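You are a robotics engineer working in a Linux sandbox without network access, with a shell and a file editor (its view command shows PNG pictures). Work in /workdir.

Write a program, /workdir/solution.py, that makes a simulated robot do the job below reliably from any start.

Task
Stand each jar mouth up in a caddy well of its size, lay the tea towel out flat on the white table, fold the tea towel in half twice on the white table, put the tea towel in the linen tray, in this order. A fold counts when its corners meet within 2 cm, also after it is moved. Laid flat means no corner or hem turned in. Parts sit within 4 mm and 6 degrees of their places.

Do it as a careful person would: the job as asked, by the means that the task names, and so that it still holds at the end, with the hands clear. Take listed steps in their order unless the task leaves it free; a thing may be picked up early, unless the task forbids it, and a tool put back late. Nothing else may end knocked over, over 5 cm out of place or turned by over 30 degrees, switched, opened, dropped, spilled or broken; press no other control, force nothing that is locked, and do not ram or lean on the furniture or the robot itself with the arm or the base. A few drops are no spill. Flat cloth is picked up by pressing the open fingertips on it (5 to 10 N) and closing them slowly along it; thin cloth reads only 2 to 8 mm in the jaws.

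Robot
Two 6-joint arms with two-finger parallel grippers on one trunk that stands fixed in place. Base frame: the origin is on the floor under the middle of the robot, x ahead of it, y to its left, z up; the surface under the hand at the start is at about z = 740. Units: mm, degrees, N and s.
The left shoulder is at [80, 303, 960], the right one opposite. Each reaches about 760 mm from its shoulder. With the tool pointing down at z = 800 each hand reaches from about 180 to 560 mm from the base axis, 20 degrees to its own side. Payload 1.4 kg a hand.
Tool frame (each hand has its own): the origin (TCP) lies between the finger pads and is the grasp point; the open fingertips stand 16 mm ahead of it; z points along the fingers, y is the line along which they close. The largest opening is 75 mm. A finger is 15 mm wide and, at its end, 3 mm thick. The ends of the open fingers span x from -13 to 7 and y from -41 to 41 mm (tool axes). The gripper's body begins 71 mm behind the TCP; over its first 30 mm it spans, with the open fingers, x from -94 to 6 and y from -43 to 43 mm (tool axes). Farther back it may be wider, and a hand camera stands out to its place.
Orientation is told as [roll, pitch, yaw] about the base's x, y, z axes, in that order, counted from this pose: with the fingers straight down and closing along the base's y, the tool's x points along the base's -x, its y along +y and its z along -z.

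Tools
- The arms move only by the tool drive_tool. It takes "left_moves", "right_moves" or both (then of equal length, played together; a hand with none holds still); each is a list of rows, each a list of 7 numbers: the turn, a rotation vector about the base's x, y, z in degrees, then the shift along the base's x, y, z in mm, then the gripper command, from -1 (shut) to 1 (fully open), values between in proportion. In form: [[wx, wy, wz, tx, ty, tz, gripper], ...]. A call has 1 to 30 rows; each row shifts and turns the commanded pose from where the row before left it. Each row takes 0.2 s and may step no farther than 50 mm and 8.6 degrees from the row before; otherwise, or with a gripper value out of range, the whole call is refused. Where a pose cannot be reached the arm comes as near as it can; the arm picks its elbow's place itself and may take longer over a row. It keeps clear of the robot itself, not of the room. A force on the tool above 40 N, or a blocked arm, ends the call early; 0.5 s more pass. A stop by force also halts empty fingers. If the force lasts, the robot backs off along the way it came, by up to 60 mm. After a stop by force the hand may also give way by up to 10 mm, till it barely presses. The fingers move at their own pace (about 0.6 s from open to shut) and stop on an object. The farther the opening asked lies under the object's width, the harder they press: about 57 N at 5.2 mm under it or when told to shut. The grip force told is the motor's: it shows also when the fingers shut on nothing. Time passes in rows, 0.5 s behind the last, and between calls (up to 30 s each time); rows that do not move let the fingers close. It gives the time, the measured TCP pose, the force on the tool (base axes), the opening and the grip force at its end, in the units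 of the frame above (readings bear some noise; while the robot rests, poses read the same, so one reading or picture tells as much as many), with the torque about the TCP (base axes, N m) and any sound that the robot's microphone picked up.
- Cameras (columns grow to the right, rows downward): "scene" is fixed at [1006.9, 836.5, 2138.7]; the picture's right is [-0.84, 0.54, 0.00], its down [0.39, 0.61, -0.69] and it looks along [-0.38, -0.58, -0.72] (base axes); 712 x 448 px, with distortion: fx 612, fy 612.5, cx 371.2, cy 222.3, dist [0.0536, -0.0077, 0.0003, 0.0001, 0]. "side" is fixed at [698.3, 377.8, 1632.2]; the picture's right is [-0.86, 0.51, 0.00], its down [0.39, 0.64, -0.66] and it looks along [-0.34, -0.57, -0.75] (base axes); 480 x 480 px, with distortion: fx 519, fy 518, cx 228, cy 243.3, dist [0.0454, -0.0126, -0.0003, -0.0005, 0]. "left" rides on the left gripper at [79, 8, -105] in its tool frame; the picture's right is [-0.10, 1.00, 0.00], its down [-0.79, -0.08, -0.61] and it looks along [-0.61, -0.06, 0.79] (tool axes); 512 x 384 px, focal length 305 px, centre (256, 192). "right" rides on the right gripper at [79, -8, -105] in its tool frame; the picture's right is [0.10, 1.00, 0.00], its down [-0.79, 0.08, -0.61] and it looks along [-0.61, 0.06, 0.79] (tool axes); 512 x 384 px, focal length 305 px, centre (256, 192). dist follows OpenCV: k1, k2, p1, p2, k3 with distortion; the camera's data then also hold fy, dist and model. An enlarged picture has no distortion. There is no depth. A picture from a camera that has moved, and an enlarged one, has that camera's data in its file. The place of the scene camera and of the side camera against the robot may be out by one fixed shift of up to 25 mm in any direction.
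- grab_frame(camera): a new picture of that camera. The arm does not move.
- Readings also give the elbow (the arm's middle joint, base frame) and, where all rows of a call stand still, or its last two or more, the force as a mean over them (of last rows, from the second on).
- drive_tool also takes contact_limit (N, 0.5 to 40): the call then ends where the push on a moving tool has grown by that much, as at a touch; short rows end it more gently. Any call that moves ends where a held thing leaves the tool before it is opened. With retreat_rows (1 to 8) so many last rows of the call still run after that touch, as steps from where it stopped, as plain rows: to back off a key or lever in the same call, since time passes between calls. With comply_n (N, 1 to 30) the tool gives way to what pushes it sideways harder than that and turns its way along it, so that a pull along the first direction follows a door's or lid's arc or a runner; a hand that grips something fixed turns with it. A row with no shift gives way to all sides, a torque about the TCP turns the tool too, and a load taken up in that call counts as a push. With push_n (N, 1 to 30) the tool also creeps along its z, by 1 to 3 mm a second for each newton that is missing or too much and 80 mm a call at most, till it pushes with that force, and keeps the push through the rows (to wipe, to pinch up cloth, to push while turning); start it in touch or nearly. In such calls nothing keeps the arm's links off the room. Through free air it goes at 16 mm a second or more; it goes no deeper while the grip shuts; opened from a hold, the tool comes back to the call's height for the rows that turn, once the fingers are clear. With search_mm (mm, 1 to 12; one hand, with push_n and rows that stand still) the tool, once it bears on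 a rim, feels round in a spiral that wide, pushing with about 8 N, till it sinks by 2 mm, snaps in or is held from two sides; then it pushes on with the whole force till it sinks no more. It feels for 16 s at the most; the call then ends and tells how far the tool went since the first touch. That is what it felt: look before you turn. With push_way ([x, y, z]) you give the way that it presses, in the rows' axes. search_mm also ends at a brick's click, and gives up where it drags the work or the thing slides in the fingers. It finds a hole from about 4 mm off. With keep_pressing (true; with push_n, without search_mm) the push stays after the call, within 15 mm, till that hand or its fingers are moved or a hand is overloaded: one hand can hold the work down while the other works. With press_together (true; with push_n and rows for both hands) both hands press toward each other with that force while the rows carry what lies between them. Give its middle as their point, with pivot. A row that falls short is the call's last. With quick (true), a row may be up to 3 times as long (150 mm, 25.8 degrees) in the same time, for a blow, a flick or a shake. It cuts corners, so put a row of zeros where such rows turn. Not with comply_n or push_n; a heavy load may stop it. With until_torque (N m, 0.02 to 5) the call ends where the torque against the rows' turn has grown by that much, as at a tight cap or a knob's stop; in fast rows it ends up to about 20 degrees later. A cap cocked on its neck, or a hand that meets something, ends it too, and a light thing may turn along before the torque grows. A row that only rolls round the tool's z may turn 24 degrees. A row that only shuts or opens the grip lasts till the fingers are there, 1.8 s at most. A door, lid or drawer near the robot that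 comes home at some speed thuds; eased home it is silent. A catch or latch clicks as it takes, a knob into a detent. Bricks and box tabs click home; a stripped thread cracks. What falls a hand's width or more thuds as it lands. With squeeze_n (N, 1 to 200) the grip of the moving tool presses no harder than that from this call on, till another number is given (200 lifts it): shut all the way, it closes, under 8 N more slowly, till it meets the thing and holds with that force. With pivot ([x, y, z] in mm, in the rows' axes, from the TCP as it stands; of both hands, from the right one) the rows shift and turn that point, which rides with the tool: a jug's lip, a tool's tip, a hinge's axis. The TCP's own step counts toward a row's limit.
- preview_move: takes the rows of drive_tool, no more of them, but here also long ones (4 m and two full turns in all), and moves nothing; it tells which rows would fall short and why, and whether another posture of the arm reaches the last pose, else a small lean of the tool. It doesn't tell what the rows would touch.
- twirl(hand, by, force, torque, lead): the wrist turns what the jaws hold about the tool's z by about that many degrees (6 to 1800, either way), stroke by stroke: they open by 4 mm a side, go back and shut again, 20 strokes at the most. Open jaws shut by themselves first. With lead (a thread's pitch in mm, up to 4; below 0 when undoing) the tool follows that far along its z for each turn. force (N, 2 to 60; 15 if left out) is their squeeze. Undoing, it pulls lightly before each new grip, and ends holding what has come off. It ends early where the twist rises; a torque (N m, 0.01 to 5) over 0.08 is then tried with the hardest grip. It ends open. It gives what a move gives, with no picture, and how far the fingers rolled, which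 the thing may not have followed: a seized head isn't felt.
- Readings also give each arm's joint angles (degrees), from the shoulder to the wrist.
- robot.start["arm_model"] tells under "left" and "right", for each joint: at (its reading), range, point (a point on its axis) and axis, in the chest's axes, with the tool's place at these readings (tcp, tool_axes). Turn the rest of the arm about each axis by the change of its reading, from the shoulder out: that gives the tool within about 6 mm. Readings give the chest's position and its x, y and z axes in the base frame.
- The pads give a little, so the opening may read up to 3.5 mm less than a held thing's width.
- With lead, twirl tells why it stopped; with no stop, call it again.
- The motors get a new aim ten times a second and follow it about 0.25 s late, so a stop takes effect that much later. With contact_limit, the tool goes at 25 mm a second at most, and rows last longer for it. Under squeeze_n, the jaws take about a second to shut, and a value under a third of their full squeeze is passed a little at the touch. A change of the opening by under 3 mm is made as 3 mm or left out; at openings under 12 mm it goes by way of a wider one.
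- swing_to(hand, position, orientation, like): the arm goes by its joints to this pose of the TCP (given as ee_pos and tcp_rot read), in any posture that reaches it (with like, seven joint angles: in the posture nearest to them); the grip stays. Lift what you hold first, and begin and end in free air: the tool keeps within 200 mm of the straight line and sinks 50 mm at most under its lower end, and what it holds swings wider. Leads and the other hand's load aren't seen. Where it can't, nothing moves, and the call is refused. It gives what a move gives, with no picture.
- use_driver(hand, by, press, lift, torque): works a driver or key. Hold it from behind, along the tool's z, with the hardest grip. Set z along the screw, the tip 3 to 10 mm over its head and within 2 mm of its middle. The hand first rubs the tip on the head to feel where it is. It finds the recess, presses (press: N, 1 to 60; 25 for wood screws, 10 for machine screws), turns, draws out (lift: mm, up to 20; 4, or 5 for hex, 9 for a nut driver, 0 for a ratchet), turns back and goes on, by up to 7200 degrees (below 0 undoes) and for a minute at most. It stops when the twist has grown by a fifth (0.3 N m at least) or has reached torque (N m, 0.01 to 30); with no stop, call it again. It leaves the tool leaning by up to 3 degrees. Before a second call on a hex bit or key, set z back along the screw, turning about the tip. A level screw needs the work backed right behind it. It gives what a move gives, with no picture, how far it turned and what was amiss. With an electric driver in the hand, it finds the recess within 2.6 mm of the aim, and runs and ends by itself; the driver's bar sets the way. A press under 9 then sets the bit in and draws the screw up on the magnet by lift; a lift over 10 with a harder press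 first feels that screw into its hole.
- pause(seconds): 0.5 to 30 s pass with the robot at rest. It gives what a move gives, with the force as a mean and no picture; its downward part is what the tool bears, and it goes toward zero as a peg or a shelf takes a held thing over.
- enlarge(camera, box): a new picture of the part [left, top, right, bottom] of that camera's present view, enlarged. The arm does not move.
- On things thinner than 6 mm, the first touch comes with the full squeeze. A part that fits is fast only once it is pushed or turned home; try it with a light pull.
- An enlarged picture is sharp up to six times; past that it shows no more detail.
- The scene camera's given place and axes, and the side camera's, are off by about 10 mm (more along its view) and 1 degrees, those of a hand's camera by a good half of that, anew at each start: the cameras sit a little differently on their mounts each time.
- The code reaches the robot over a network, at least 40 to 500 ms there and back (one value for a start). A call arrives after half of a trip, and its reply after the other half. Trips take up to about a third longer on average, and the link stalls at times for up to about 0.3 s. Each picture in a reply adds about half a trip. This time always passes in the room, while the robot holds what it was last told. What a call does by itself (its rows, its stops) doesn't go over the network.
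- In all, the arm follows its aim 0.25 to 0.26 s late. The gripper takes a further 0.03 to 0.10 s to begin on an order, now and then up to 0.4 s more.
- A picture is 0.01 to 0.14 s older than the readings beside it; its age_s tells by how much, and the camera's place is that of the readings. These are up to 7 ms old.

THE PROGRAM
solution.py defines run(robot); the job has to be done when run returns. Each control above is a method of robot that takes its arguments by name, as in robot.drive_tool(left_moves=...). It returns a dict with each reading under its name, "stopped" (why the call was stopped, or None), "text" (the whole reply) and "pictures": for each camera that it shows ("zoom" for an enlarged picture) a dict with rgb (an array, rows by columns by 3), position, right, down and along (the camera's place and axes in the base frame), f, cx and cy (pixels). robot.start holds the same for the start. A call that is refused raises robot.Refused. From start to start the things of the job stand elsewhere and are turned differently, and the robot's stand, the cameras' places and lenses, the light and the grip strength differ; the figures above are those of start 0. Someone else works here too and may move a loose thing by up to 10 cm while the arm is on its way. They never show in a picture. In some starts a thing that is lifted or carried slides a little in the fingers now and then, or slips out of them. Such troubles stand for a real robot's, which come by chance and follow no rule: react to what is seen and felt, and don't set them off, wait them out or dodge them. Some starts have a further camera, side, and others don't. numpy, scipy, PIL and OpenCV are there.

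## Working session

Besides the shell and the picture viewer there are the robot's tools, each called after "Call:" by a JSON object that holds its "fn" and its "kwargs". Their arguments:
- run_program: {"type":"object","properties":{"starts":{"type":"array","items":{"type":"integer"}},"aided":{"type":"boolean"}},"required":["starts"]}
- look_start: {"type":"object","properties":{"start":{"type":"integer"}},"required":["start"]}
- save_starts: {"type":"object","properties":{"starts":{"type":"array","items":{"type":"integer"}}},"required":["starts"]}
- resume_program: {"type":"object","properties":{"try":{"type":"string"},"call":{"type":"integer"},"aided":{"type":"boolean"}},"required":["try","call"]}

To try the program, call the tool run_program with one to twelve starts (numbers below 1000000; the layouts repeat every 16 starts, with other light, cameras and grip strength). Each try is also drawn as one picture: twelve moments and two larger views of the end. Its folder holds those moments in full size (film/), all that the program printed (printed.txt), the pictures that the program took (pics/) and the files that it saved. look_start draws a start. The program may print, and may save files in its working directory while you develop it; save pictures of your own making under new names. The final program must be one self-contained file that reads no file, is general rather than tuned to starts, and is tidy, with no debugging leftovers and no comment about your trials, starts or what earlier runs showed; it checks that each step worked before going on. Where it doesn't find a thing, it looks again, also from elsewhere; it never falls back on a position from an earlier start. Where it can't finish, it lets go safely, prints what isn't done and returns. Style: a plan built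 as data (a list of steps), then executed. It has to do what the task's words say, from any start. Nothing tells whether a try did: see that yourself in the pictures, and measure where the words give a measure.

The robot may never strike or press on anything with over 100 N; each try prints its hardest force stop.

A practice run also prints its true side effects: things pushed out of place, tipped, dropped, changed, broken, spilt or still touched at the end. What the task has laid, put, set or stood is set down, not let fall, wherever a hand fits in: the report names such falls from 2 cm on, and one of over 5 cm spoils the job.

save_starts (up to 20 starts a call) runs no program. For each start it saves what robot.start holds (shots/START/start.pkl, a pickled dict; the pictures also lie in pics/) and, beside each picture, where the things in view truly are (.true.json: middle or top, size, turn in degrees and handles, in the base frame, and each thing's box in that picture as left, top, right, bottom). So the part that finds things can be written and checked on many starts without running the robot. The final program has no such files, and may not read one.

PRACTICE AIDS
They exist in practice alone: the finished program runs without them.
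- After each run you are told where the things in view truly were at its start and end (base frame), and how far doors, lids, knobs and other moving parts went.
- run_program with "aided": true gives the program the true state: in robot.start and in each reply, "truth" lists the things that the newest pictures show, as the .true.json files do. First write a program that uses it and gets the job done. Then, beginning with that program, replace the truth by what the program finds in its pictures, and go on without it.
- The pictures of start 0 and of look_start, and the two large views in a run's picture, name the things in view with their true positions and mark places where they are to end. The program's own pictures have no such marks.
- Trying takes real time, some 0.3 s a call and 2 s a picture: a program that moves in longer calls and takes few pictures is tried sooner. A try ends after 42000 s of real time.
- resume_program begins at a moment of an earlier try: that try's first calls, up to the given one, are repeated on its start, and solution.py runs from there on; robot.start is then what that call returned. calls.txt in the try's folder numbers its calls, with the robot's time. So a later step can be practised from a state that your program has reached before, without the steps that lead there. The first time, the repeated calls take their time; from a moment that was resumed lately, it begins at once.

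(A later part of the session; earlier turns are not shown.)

```bash
cd /workdir; grep -A32 "^class Grid" src/*.py | cut -d- -f2- | cut -c1-150
```

```text
src/40_find.py:class Grid:
    """A level square of cells, onto which pictures are mapped as if seen from above."""

    def __init__(self, middle, half, cell):
        self.cell, self.origin = cell, np.asarray(middle, float)[:2] - half
        steps = np.arange(0, 2 * half + cell / 2, cell)
        self.points = self.origin + np.stack(np.meshgrid(steps, steps), axis=-1)

    def map(self, view, image, z, outside=0.0):
        return sample(image, view.project(at_height(self.points, z)), outside)

    def shown(self, view, z):
        """Which cells a view shows at height z."""
        return (self.map(view, view.unhidden(), z) > 0.9) & (view.depth(at_height(self.points, z)) > 50)

    def merge(self, views, z, feature):
        """The mean of a feature of the mapped pictures; steep views count most."""
        total = weight = 0.0
        for view in views:
            scale = self.cell * view.focal / max(view.position[2] - z, 200)
            colours = self.map(view, blur(view.rgb, max(0.6, 0.25 * scale)), z)
            steepness = unit(view.position - at_height(self.points, z))[..., 2]
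            share = np.float32(cv2.erode(np.uint8(self.shown(view, z)), disc(2)) * steepness)
            total, weight = total + share * feature(colours), weight + share
        return total / (weight + 0.2)

    def to_room(self, cells):
        return self.origin + self.cell * np.asarray(cells, float)

    def to_cells(self, points):
        return (np.asarray(points)[..., :2] - self.origin) / self.cell
```

```bash
cd /workdir; cat > dev/stack.py <<'EOF'
WINDOW, REACH = np.arange(-16.0, 90), np.arange(-8.0, 63)


def square(steps):
    return np.stack(np.meshgrid(steps, steps, indexing="ij"), axis=-1)


@cache
def layer_template(pale, skew):
    """Where a layer is, how blue and how blue squared, for all places of its corner."""
    own = square(np.arange(WINDOW[0] - REACH[-1], WINDOW[-1] - REACH[0] + 1))
    own = own + own[..., ::-1] * skew
    inside, check = (own > 0).all(axis=-1), np.where((own + np.where(pale, 0, STRIPE)) % CHECK < STRIPE, 0.28, 1).prod(axis=-1)
    return blur(np.dstack([inside, inside * check, inside * check ** 2]), 1.0) + np.float32([0, 0, -0.0])


class Corner:
    def __init__(self, view, place, hems):
        self.place, self.hems, own = place, hems, square(WINDOW)
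        pixels = view.project(place + own @ hems)
        shade = np.log(sample(blur(view.rgb, max(0.4 * view.scale(place), 0.5)), pixels, 0) + 12)
        tint, self.shown = shade[..., 2] - shade[..., 0], sample(view.unhidden(), pixels, 0) > 0.9
        table, blue = (np.percentile(np.append(tint[self.shown & part], 0), share) for part, share in (
            (own.min(axis=-1) < -7, 40), (own.min(axis=-1) > 12, 65)))
        self.tint = np.clip((tint - table) / max(blue - table, 0.1), -0.1, 1.1)
        self.rgb = sample(view.rgb, pixels, 0)

    def layers(self, mirrors, kappa=0.09, beam=5):
        own, tint = square(WINDOW), self.tint
        weight = self.shown * np.exp(-(norm(own) / 85) ** 2)
        states = [(0.0, weight, pale, []) for pale in itertools.product((False, True), repeat=2)]
        for number, mirror in enumerate(mirrors):
            other, found = np.minimum(tint ** 2, kappa if number < len(mirrors) - 1 else 1), []
            for cost, free, pale, layers in states:
                image = np.float32(free[..., None] * np.dstack([other - tint ** 2, 2 * tint, 0 * tint - 1]))
                skews = list(itertools.product(np.linspace(-0.15, 0.15, 5), repeat=2))
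                kind = tuple(np.logical_xor(pale, mirror))
                gains = np.array([cv2.matchTemplate(layer_template(kind, skew), image, cv2.TM_CCORR)[::-1, ::-1] - 150 * norm(np.array(skew)) ** 2 for skew in skews])
                best = gains.max(axis=0)
                for _ in range(3):
                    i, j = np.unravel_index(best.argmax(), best.shape)
                    skew = skews[gains[:, i, j].argmax()]
                    part = layer_template(kind, skew)[len(REACH) - 1 - i:, len(REACH) - 1 - j:][:len(WINDOW), :len(WINDOW)]
                    spent = (free * (part[..., 0] * tint ** 2 - 2 * tint * part[..., 1] + part[..., 2])).sum() + 150 * norm(np.array(skew)) ** 2
                    left = free * (1 - part[..., 0])
                    found.append((cost + spent + (left * other).sum(), (cost + spent, left, pale, layers + [(REACH[[i, j]], skew, (free * part[..., 0]).sum(), best[i, j])])))
                    best[max(i - 6, 0):i + 7, max(j - 6, 0):j + 7] = -1e9
            found.sort(key=lambda pair: pair[0])
            states = [state for _, state in found[:beam]]
        return found[0][0] / weight.sum(), states[0][2], states[0][3]
EOF
cat > dev/t74.py <<'EOF'
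import sys,pickle,time; sys.path.insert(0,'/workdir/dev')
from lg import *; from sol import *
exec(open('/workdir/dev/stack.py').read())
S=pickle.load(open('/tmp/cs.pk','rb')); n=int(sys.argv[1]); ims=[]
def frame(s):
    """silhouette-like corner and hems, from the picture"""
    c=s['true']; g=list(s['g']); m=c[g].mean(0); v=s['view']; z=m[2]
    G=Grid(m,70,1.); sh=np.log(G.map(v,blur(v.rgb,1),z)+12); t=sh[...,2]-sh[...,0]; ok=G.shown(v,z); lo,hi=np.percentile(t[ok],[15,92]); cloth=ok&(t>lo+.5*(hi-lo))
    d=thread_directions(G.map(v,blur(v.rgb,1),z))[cv2.erode(cv2.morphologyEx(np.uint8(cloth),cv2.MORPH_CLOSE,disc(7)),disc(2))>0].sum(); a=np.angle(d)/4
    inw=unit(at_height(G.points[cloth].mean(0),z)-m); ways=sorted(heading(a+np.arange(4)*np.pi/2),key=lambda w:-w@inw)[:2]
    if len(g)==2:
        far=[k for k in range(4) if k not in g]; lat=unit(c[far].mean(0)-m); ways.sort(key=lambda w:abs(w@lat))
    H=np.array(ways); own=(at_height(G.points[cloth],z)-m)@H.T
    return m+(np.percentile(own,1.5,axis=0)-4)@H,H
for s in [s for s in S if len(s['g'])==n][int(sys.argv[2]):][:int(sys.argv[3])]:
    p,H=frame(s); v=s['view']; c=s['true'][list(s['g'])]; t0=time.time(); res=[]
    for Hh in ([H] if n<4 else [H,H[::-1]]):
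        K=Corner(v,p,Hh); res.append((K.layers({1:[(0,0)],2:[(0,0),(1,0)],4:[(0,0),(1,0),(1,1),(0,1)]}[n]),K))
    (cost,pale,L),K=min(res,key=lambda r:r[0][0]); Z={1:1.5,2:2,4:3}[n]; N=int(len(WINDOW)*Z)
    im=cv2.resize(np.ascontiguousarray(K.rgb[...,::-1]),(N,N),interpolation=cv2.INTER_CUBIC); P=lambda o:tuple(((np.array(o)[::-1]-WINDOW[0]+.5)*Z).astype(int).tolist())
    for k,(o,sk,ar,g),col in reversed(list(zip(range(4),L,[(0,0,255),(0,200,0),(0,220,255),(255,255,0)]))):
        if g>3: cv2.line(im,P(o),P(o+[30,-30*sk[1]]),col,1); cv2.line(im,P(o),P(o+[-30*sk[0],30]),col,1)
    for k,q in zip(s['g'],c): cv2.circle(im,P((v.on_plane(v.project(q),p[2])-p)@K.hems.T),2,(255,0,255),-1)
    cv2.putText(im,'%s %s %.3f'%(s['run'][5:],s['tag'],cost),(3,11),0,.4,(0,0,220),1); cv2.putText(im,' '.join('%.0f'%l[3] for l in L),(3,N-4),0,.4,(0,255,255),1); ims.append(im)
print(time.time()-t0)
C={1:10,2:7,4:5}[n]; ims+=[0*ims[0]]*(-len(ims)%C); cv2.imwrite('/workdir/view/a.png',np.vstack([np.hstack(ims[i:i+C]) for i in range(0,len(ims),C)]))
EOF
python3 build.py > /dev/null; python3 dev/t74.py 4 0 10; cp view/a.png view/b.png; python3 dev/t74.py 2 0 28
```

```text
2.99641752243042
0.769216775894165
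```

View /workdir/view/b.png

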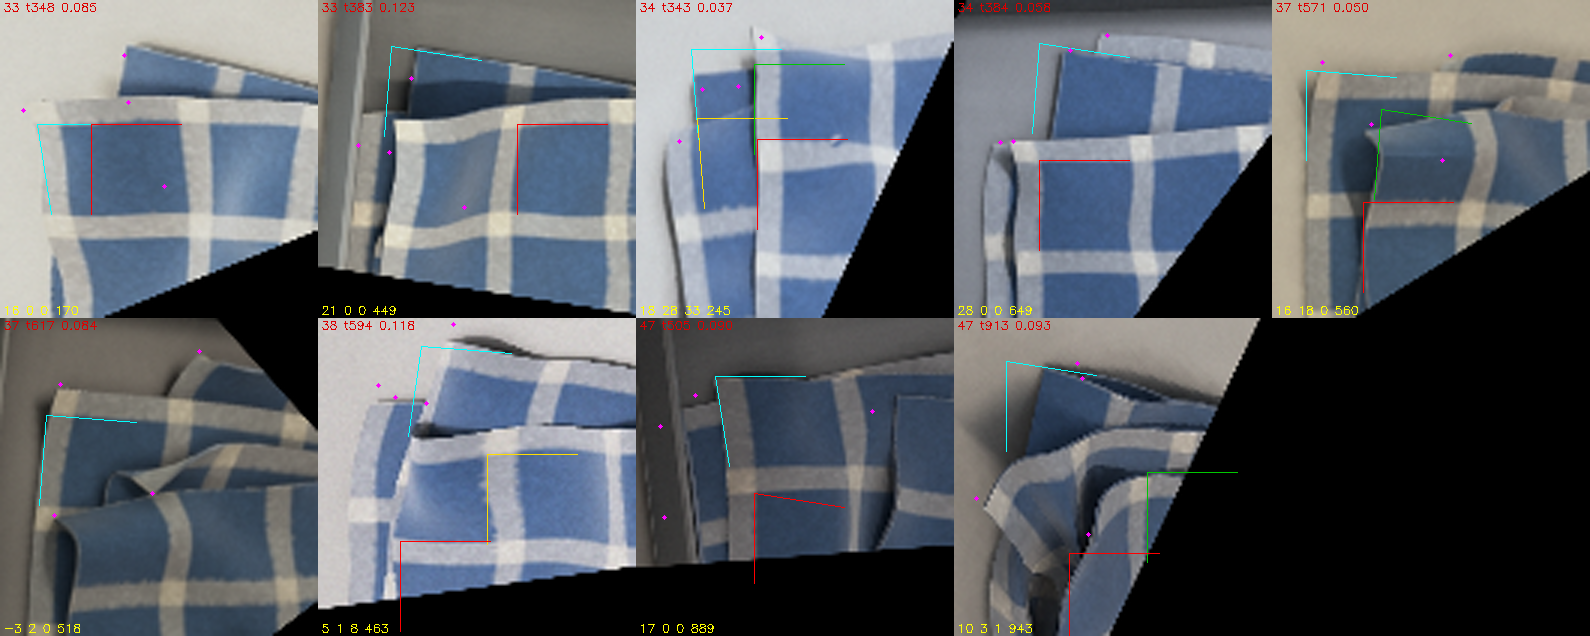

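View /workdir/view/a.png

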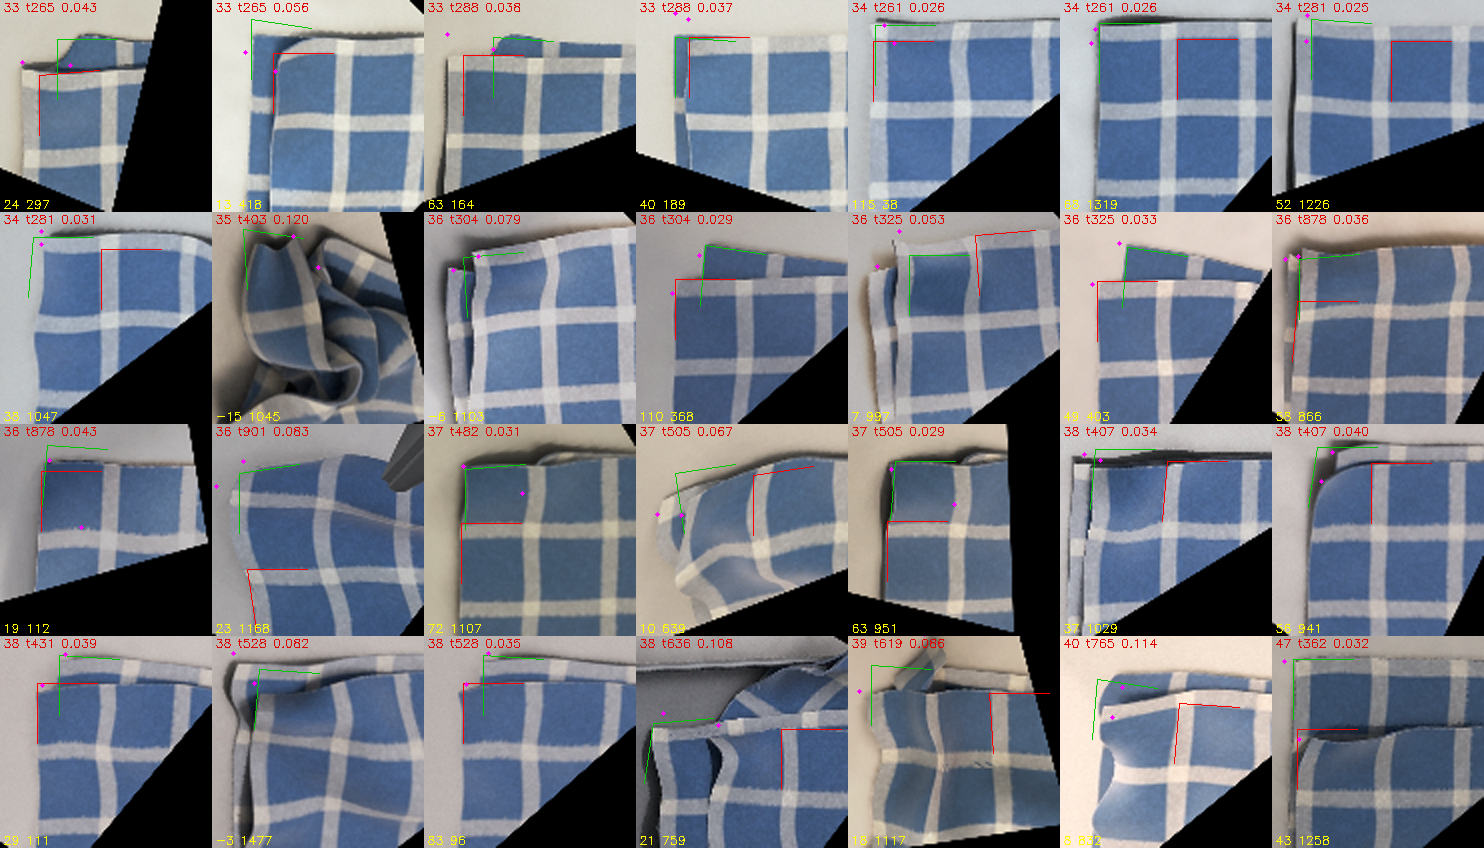

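```bash
cd /workdir; cat > dev/stack.py <<'EOF'
def square(steps):
    return np.stack(np.meshgrid(steps, steps), axis=-1)


def locate(self, view, reach=15, half=48):
    steps, inner = np.arange(-half - reach, half + 1.0 + reach), np.s_[reach:-reach, reach:-reach]
    own = square(steps) + self.spot
    check, (tint, shown) = self.check(own), self.tint(view, own[inner])
    if (shown * check[inner]).sum() < 500:
        return 0.0, np.zeros(3)
    match = np.nan_to_num(cv2.matchTemplate(check, tint, cv2.TM_CCOEFF_NORMED, mask=np.float32(shown)), posinf=0)
    return match.max(), (reach - np.array(np.unravel_index(match.argmax(), match.shape))[::-1]) @ self.hems
Patch.locate = locate


class Corner:
    def __init__(self, view, patch):
        own = square(np.arange(-30.0, 71))
        tint, shown = patch.tint(view, own)
        light = sample(np.float32(view.rgb[..., 2]), view.project(patch.corner + own @ patch.hems), 0)
        inner, outer = shown & (own.min(axis=-1) > 12), shown & (own.min(axis=-1) < -12)
        lit = shown & (light > 0.55 * np.median(light[inner]))
        tint = blur(tint, 0.8)
        table, blue = np.median(tint[outer & lit]), np.percentile(tint[inner], 65)
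        self.tint = (tint - table) / (blue - table)
        cloth = cv2.morphologyEx(np.uint8(lit & (self.tint > LEVEL)), cv2.MORPH_OPEN, disc(1))
        near = cv2.dilate(np.uint8(lit & (self.tint > 0.5)), disc(14))
        cloth &= near
        self.plain = own[cloth > 0]
        cloth[:-9, :-9] |= cloth[9:, :-9] & cloth[:-9, 9:]
        self.cloth, points = cloth, own[cloth > 0]
        self.tips = points[(points @ np.array([[1, 0.5], [1, 1], [0.5, 1]]).T).argmin(axis=0)]
        self.edge = self.tips.min(axis=0)
        top = replace(patch, corner=patch.corner + (self.edge + 15) @ patch.hems, spot=(50, 50))
        for reach in (20, 5):
            self.match, shift = top.locate(view, reach, 30)
            top = replace(top, corner=top.corner + shift, spot=(32, 32))
        self.top = patch.hems @ (top.corner - patch.corner)
        close = self.plain[(self.plain < self.edge + 48).all(axis=1)]
        self.chamfer = (close.sum(axis=1).min() - close.min(axis=0).sum()) / np.sqrt(2)
        self.rgb = sample(view.rgb, view.project(patch.corner + own @ patch.hems), 0)
LEVEL=0.14
EOF
cat > dev/t74.py <<'EOF'
import sys,pickle,time; sys.path.insert(0,'/workdir/dev')
from lg import *; from sol import *
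exec(open('/workdir/dev/stack.py').read())
S=pickle.load(open('/tmp/cs.pk','rb')); n=int(sys.argv[1]); ims=[]
def frame(s):
    c=s['true']; g=list(s['g']); m=c[g].mean(0); v=s['view']; z=m[2]=740+2.*len(g)
    G=Grid(m,70,1.); sh=np.log(G.map(v,blur(v.rgb,1),z)+12); t=sh[...,2]-sh[...,0]; ok=G.shown(v,z); lo,hi=np.percentile(t[ok],[15,92]); cloth=ok&(t>lo+.5*(hi-lo))
    d=thread_directions(G.map(v,blur(v.rgb,1),z))[cv2.erode(cv2.morphologyEx(np.uint8(cloth),cv2.MORPH_CLOSE,disc(7)),disc(2))>0].sum(); a=np.angle(d)/4
    inw=unit(at_height(G.points[cloth].mean(0),z)-m); ways=sorted(heading(a+np.arange(4)*np.pi/2),key=lambda w:-w@inw)[:2]
    if len(g)<=2:
        far=[k for k in range(4) if k not in g]; lat=unit(c[far].mean(0)-m) if len(g)==2 else unit(c[3-g[0]]-m); ways.sort(key=lambda w:abs(w@lat))
    H=np.array(ways); own=(at_height(G.points[cloth],z)-m)@H.T
    return m+(np.percentile(own,1.5,axis=0)-4)@H,H
TYPE={0:(1,1),1:(0,1),2:(0,0),3:(1,0)}
for s in [s for s in S if len(s['g'])==n][int(sys.argv[2]):][:int(sys.argv[3])]:
    p,H=frame(s); v=s['view']; c=s['true'][list(s['g'])]; t0=time.time(); top=s['g'][c[:,2].argmax()]
    pale=(1-2*np.array(TYPE[top]))@H
    K=Corner(v,Patch(p,H,pale)); Z={1:1.3,2:1.9,4:3}[n]; N=int(101*Z)
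    im=cv2.resize(np.ascontiguousarray(K.rgb[...,::-1]),(N,N),interpolation=cv2.INTER_CUBIC); P=lambda o:tuple(((np.array(o)+30.5)*Z).astype(int).tolist())
    cs,_=cv2.findContours(cv2.resize(K.cloth,(N,N),interpolation=cv2.INTER_NEAREST),cv2.RETR_EXTERNAL,cv2.CHAIN_APPROX_NONE); cv2.drawContours(im,cs,-1,(0,255,255),1)
    o=K.top; cv2.line(im,P(o),P(o+[20,0]),(0,0,255),1); cv2.line(im,P(o),P(o+[0,20]),(0,0,255),1)
    for o in K.tips: cv2.circle(im,P(o),3,(0,160,0),1)
    for k,q in zip(s['g'],c): cv2.circle(im,P((v.on_plane(v.project(q),p[2])-p)@H.T),2,(255,0,255),-1)
    cv2.putText(im,'%s %s c%d'%(s['run'][5:],s['tag'],top),(3,11),0,.4,(0,0,220),1); cv2.putText(im,'%.2f ch%.0f'%(K.match,K.chamfer),(3,N-4),0,.45,(0,0,255),1); ims.append(im)
C={1:12,2:8,4:5}[n]; ims+=[0*ims[0]]*(-len(ims)%C); cv2.imwrite('/workdir/view/a.png',np.vstack([np.hstack(ims[i:i+C]) for i in range(0,len(ims),C)]))
EOF
python3 dev/t74.py 1 0 96; cp view/a.png view/b.png; python3 dev/t74.py 2 0 40
```

```text
(no output)
```

View /workdir/view/b.png

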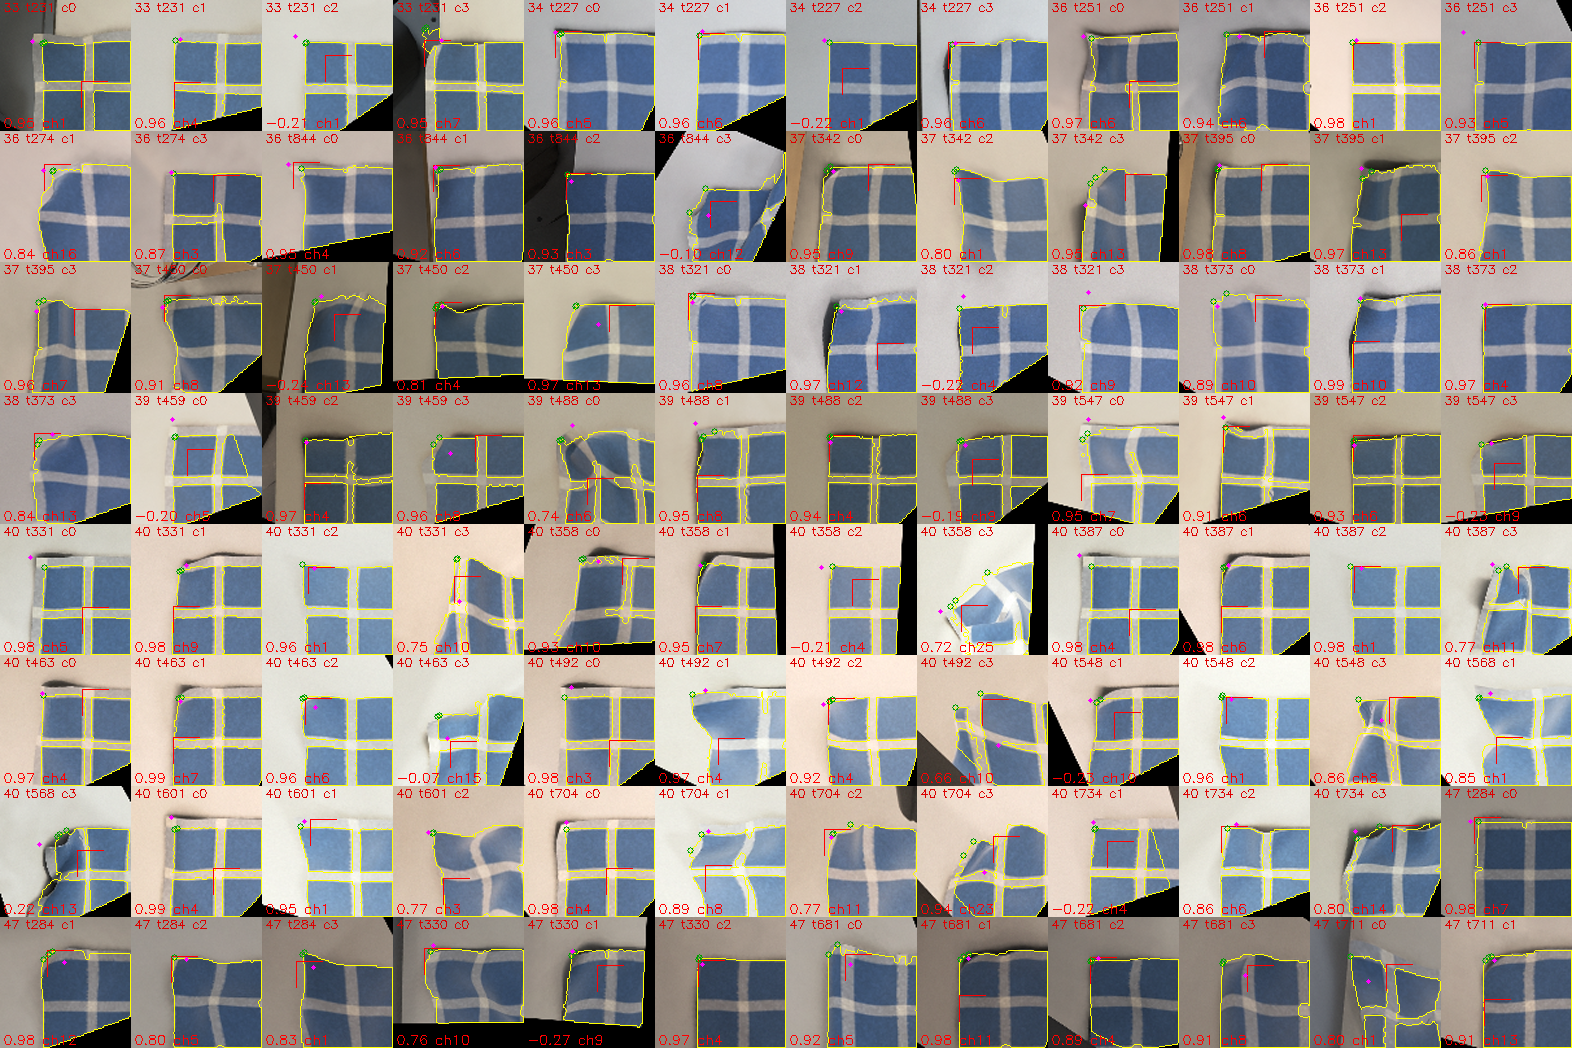

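View /workdir/view/a.png

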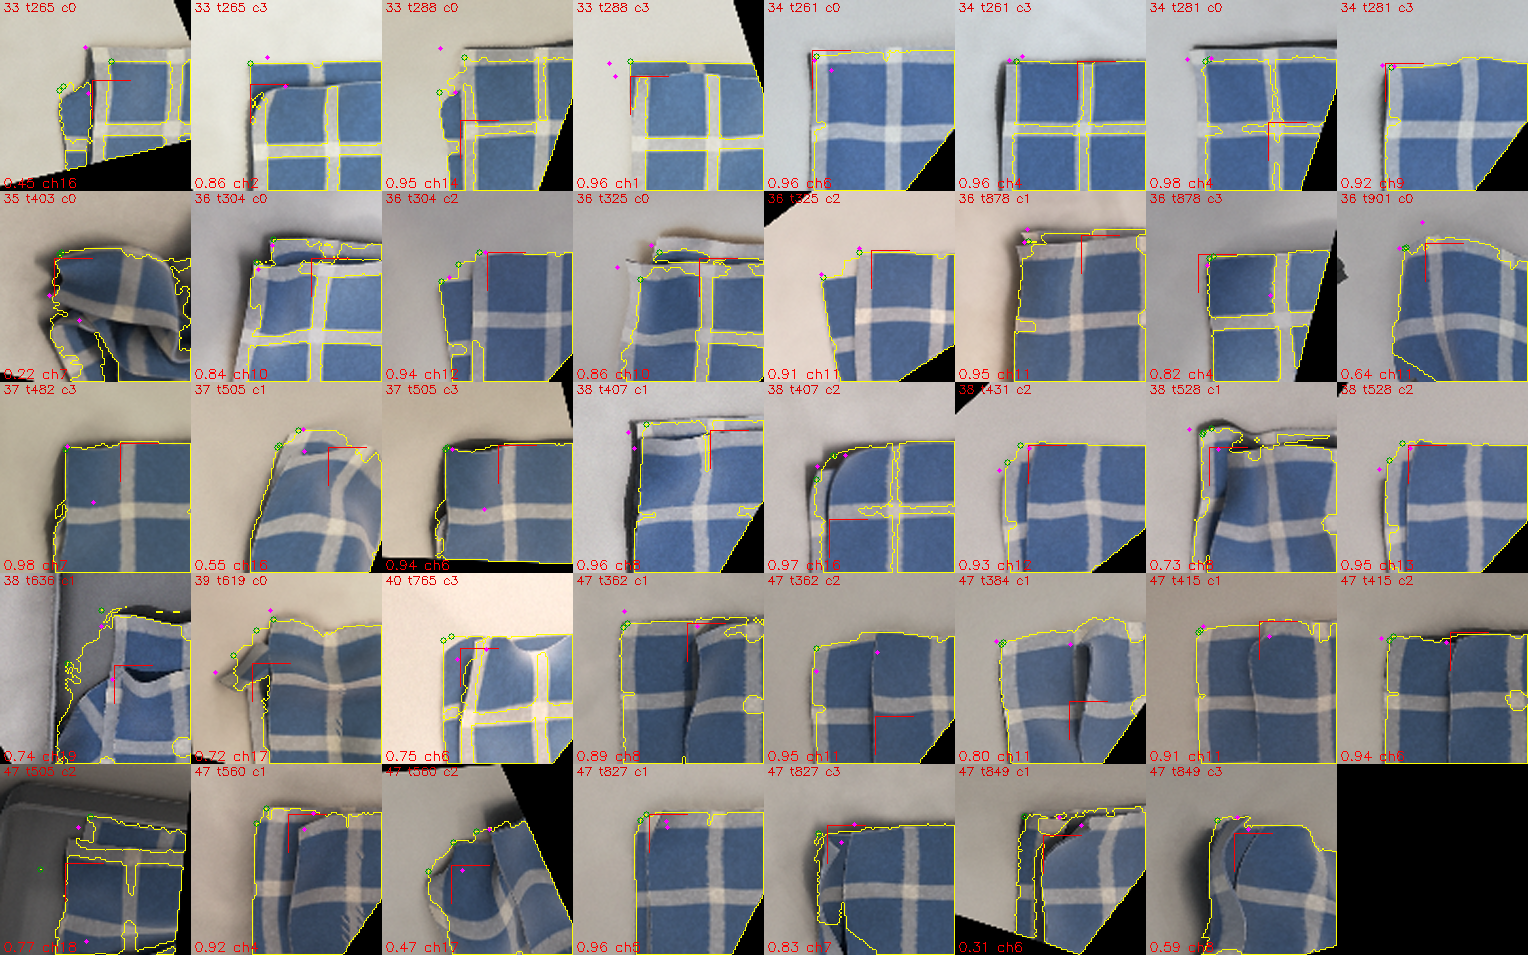

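```bash
cd /workdir; ls src dev | head -150; wc -l src/*
```

```text
dev:
__pycache__
c.sh
ed.py
fake.py
harness.py
hauls.py
jr.py
kin.py
kit3.py
kit3_hook.txt
kit6.py
lg.py
mont.py
o.sh
old
pick.py
pics.py
pnp.pkl
r.sh
r2.sh
replay.py
rows.py
s.sh
seg.py
seq.py
smoke.sh
sol.py
stack.py
sum.py
t1.py
t10.py
t11.py
t12.py
t13.py
t14.py
t15.py
t16.py
t17.py
t18.py
t19.py
t2.py
t20.py
t21.py
t22.py
t23.py
t24.py
t25.py
t26.py
t27.py
t28.py
t29.py
t3.py
t30.py
t31.py
t32.py
t33.py
t34.py
t35.py
t36.py
t37.py
t38.py
t39.py
t3b.py
t4.py
t40.py
t41.py
t42.py
t43.py
t44.py
t45.py
t46.py
t47.py
t48.py
t49.py
t5.py
t50.py
t51.py
t52.py
t53.py
t54.py
t55.py
t56.py
t57.py
t58.py
t59.py
t6.py
t60.py
t61.py
t62.py
t63.py
t64.py
t65.py
t66.py
t67.py
t68.py
t7.py
t70.py
t71.py
t72.py
t73.py
t74.py
t8.py
t9.py
truth.py
tw.py
vis0.py
x_calib.py
x_full.py
x_jars.py
x_r.py
x_r1.py
x_r2.py
x_r3.py
x_smoke.py
x_smoke2.py
x_towel.py
xbot.py

src:
00_head.py
10_arm.py
20_rig.py
30_view.py
35_calib.py
40_find.py
42_jars_see.py
43_close.py
45_room.py
50_station.py
55_survey.py
60_jar_plan.py
62_jar_move.py
70_towel_see.py
72_towel_haul.py
74_towel_steps.py
80_plan.py
   106 src/00_head.py
   196 src/10_arm.py
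   144 src/20_rig.py
   144 src/30_view.py
   250 src/35_calib.py
   148 src/40_find.py
   145 src/42_jars_see.py
    99 src/43_close.py
    81 src/45_room.py
   160 src/50_station.py
   178 src/55_survey.py
   119 src/60_jar_plan.py
   252 src/62_jar_move.py
   264 src/70_towel_see.py
   369 src/72_towel_haul.py
   405 src/74_towel_steps.py
    41 src/80_plan.py
  3101 total
```

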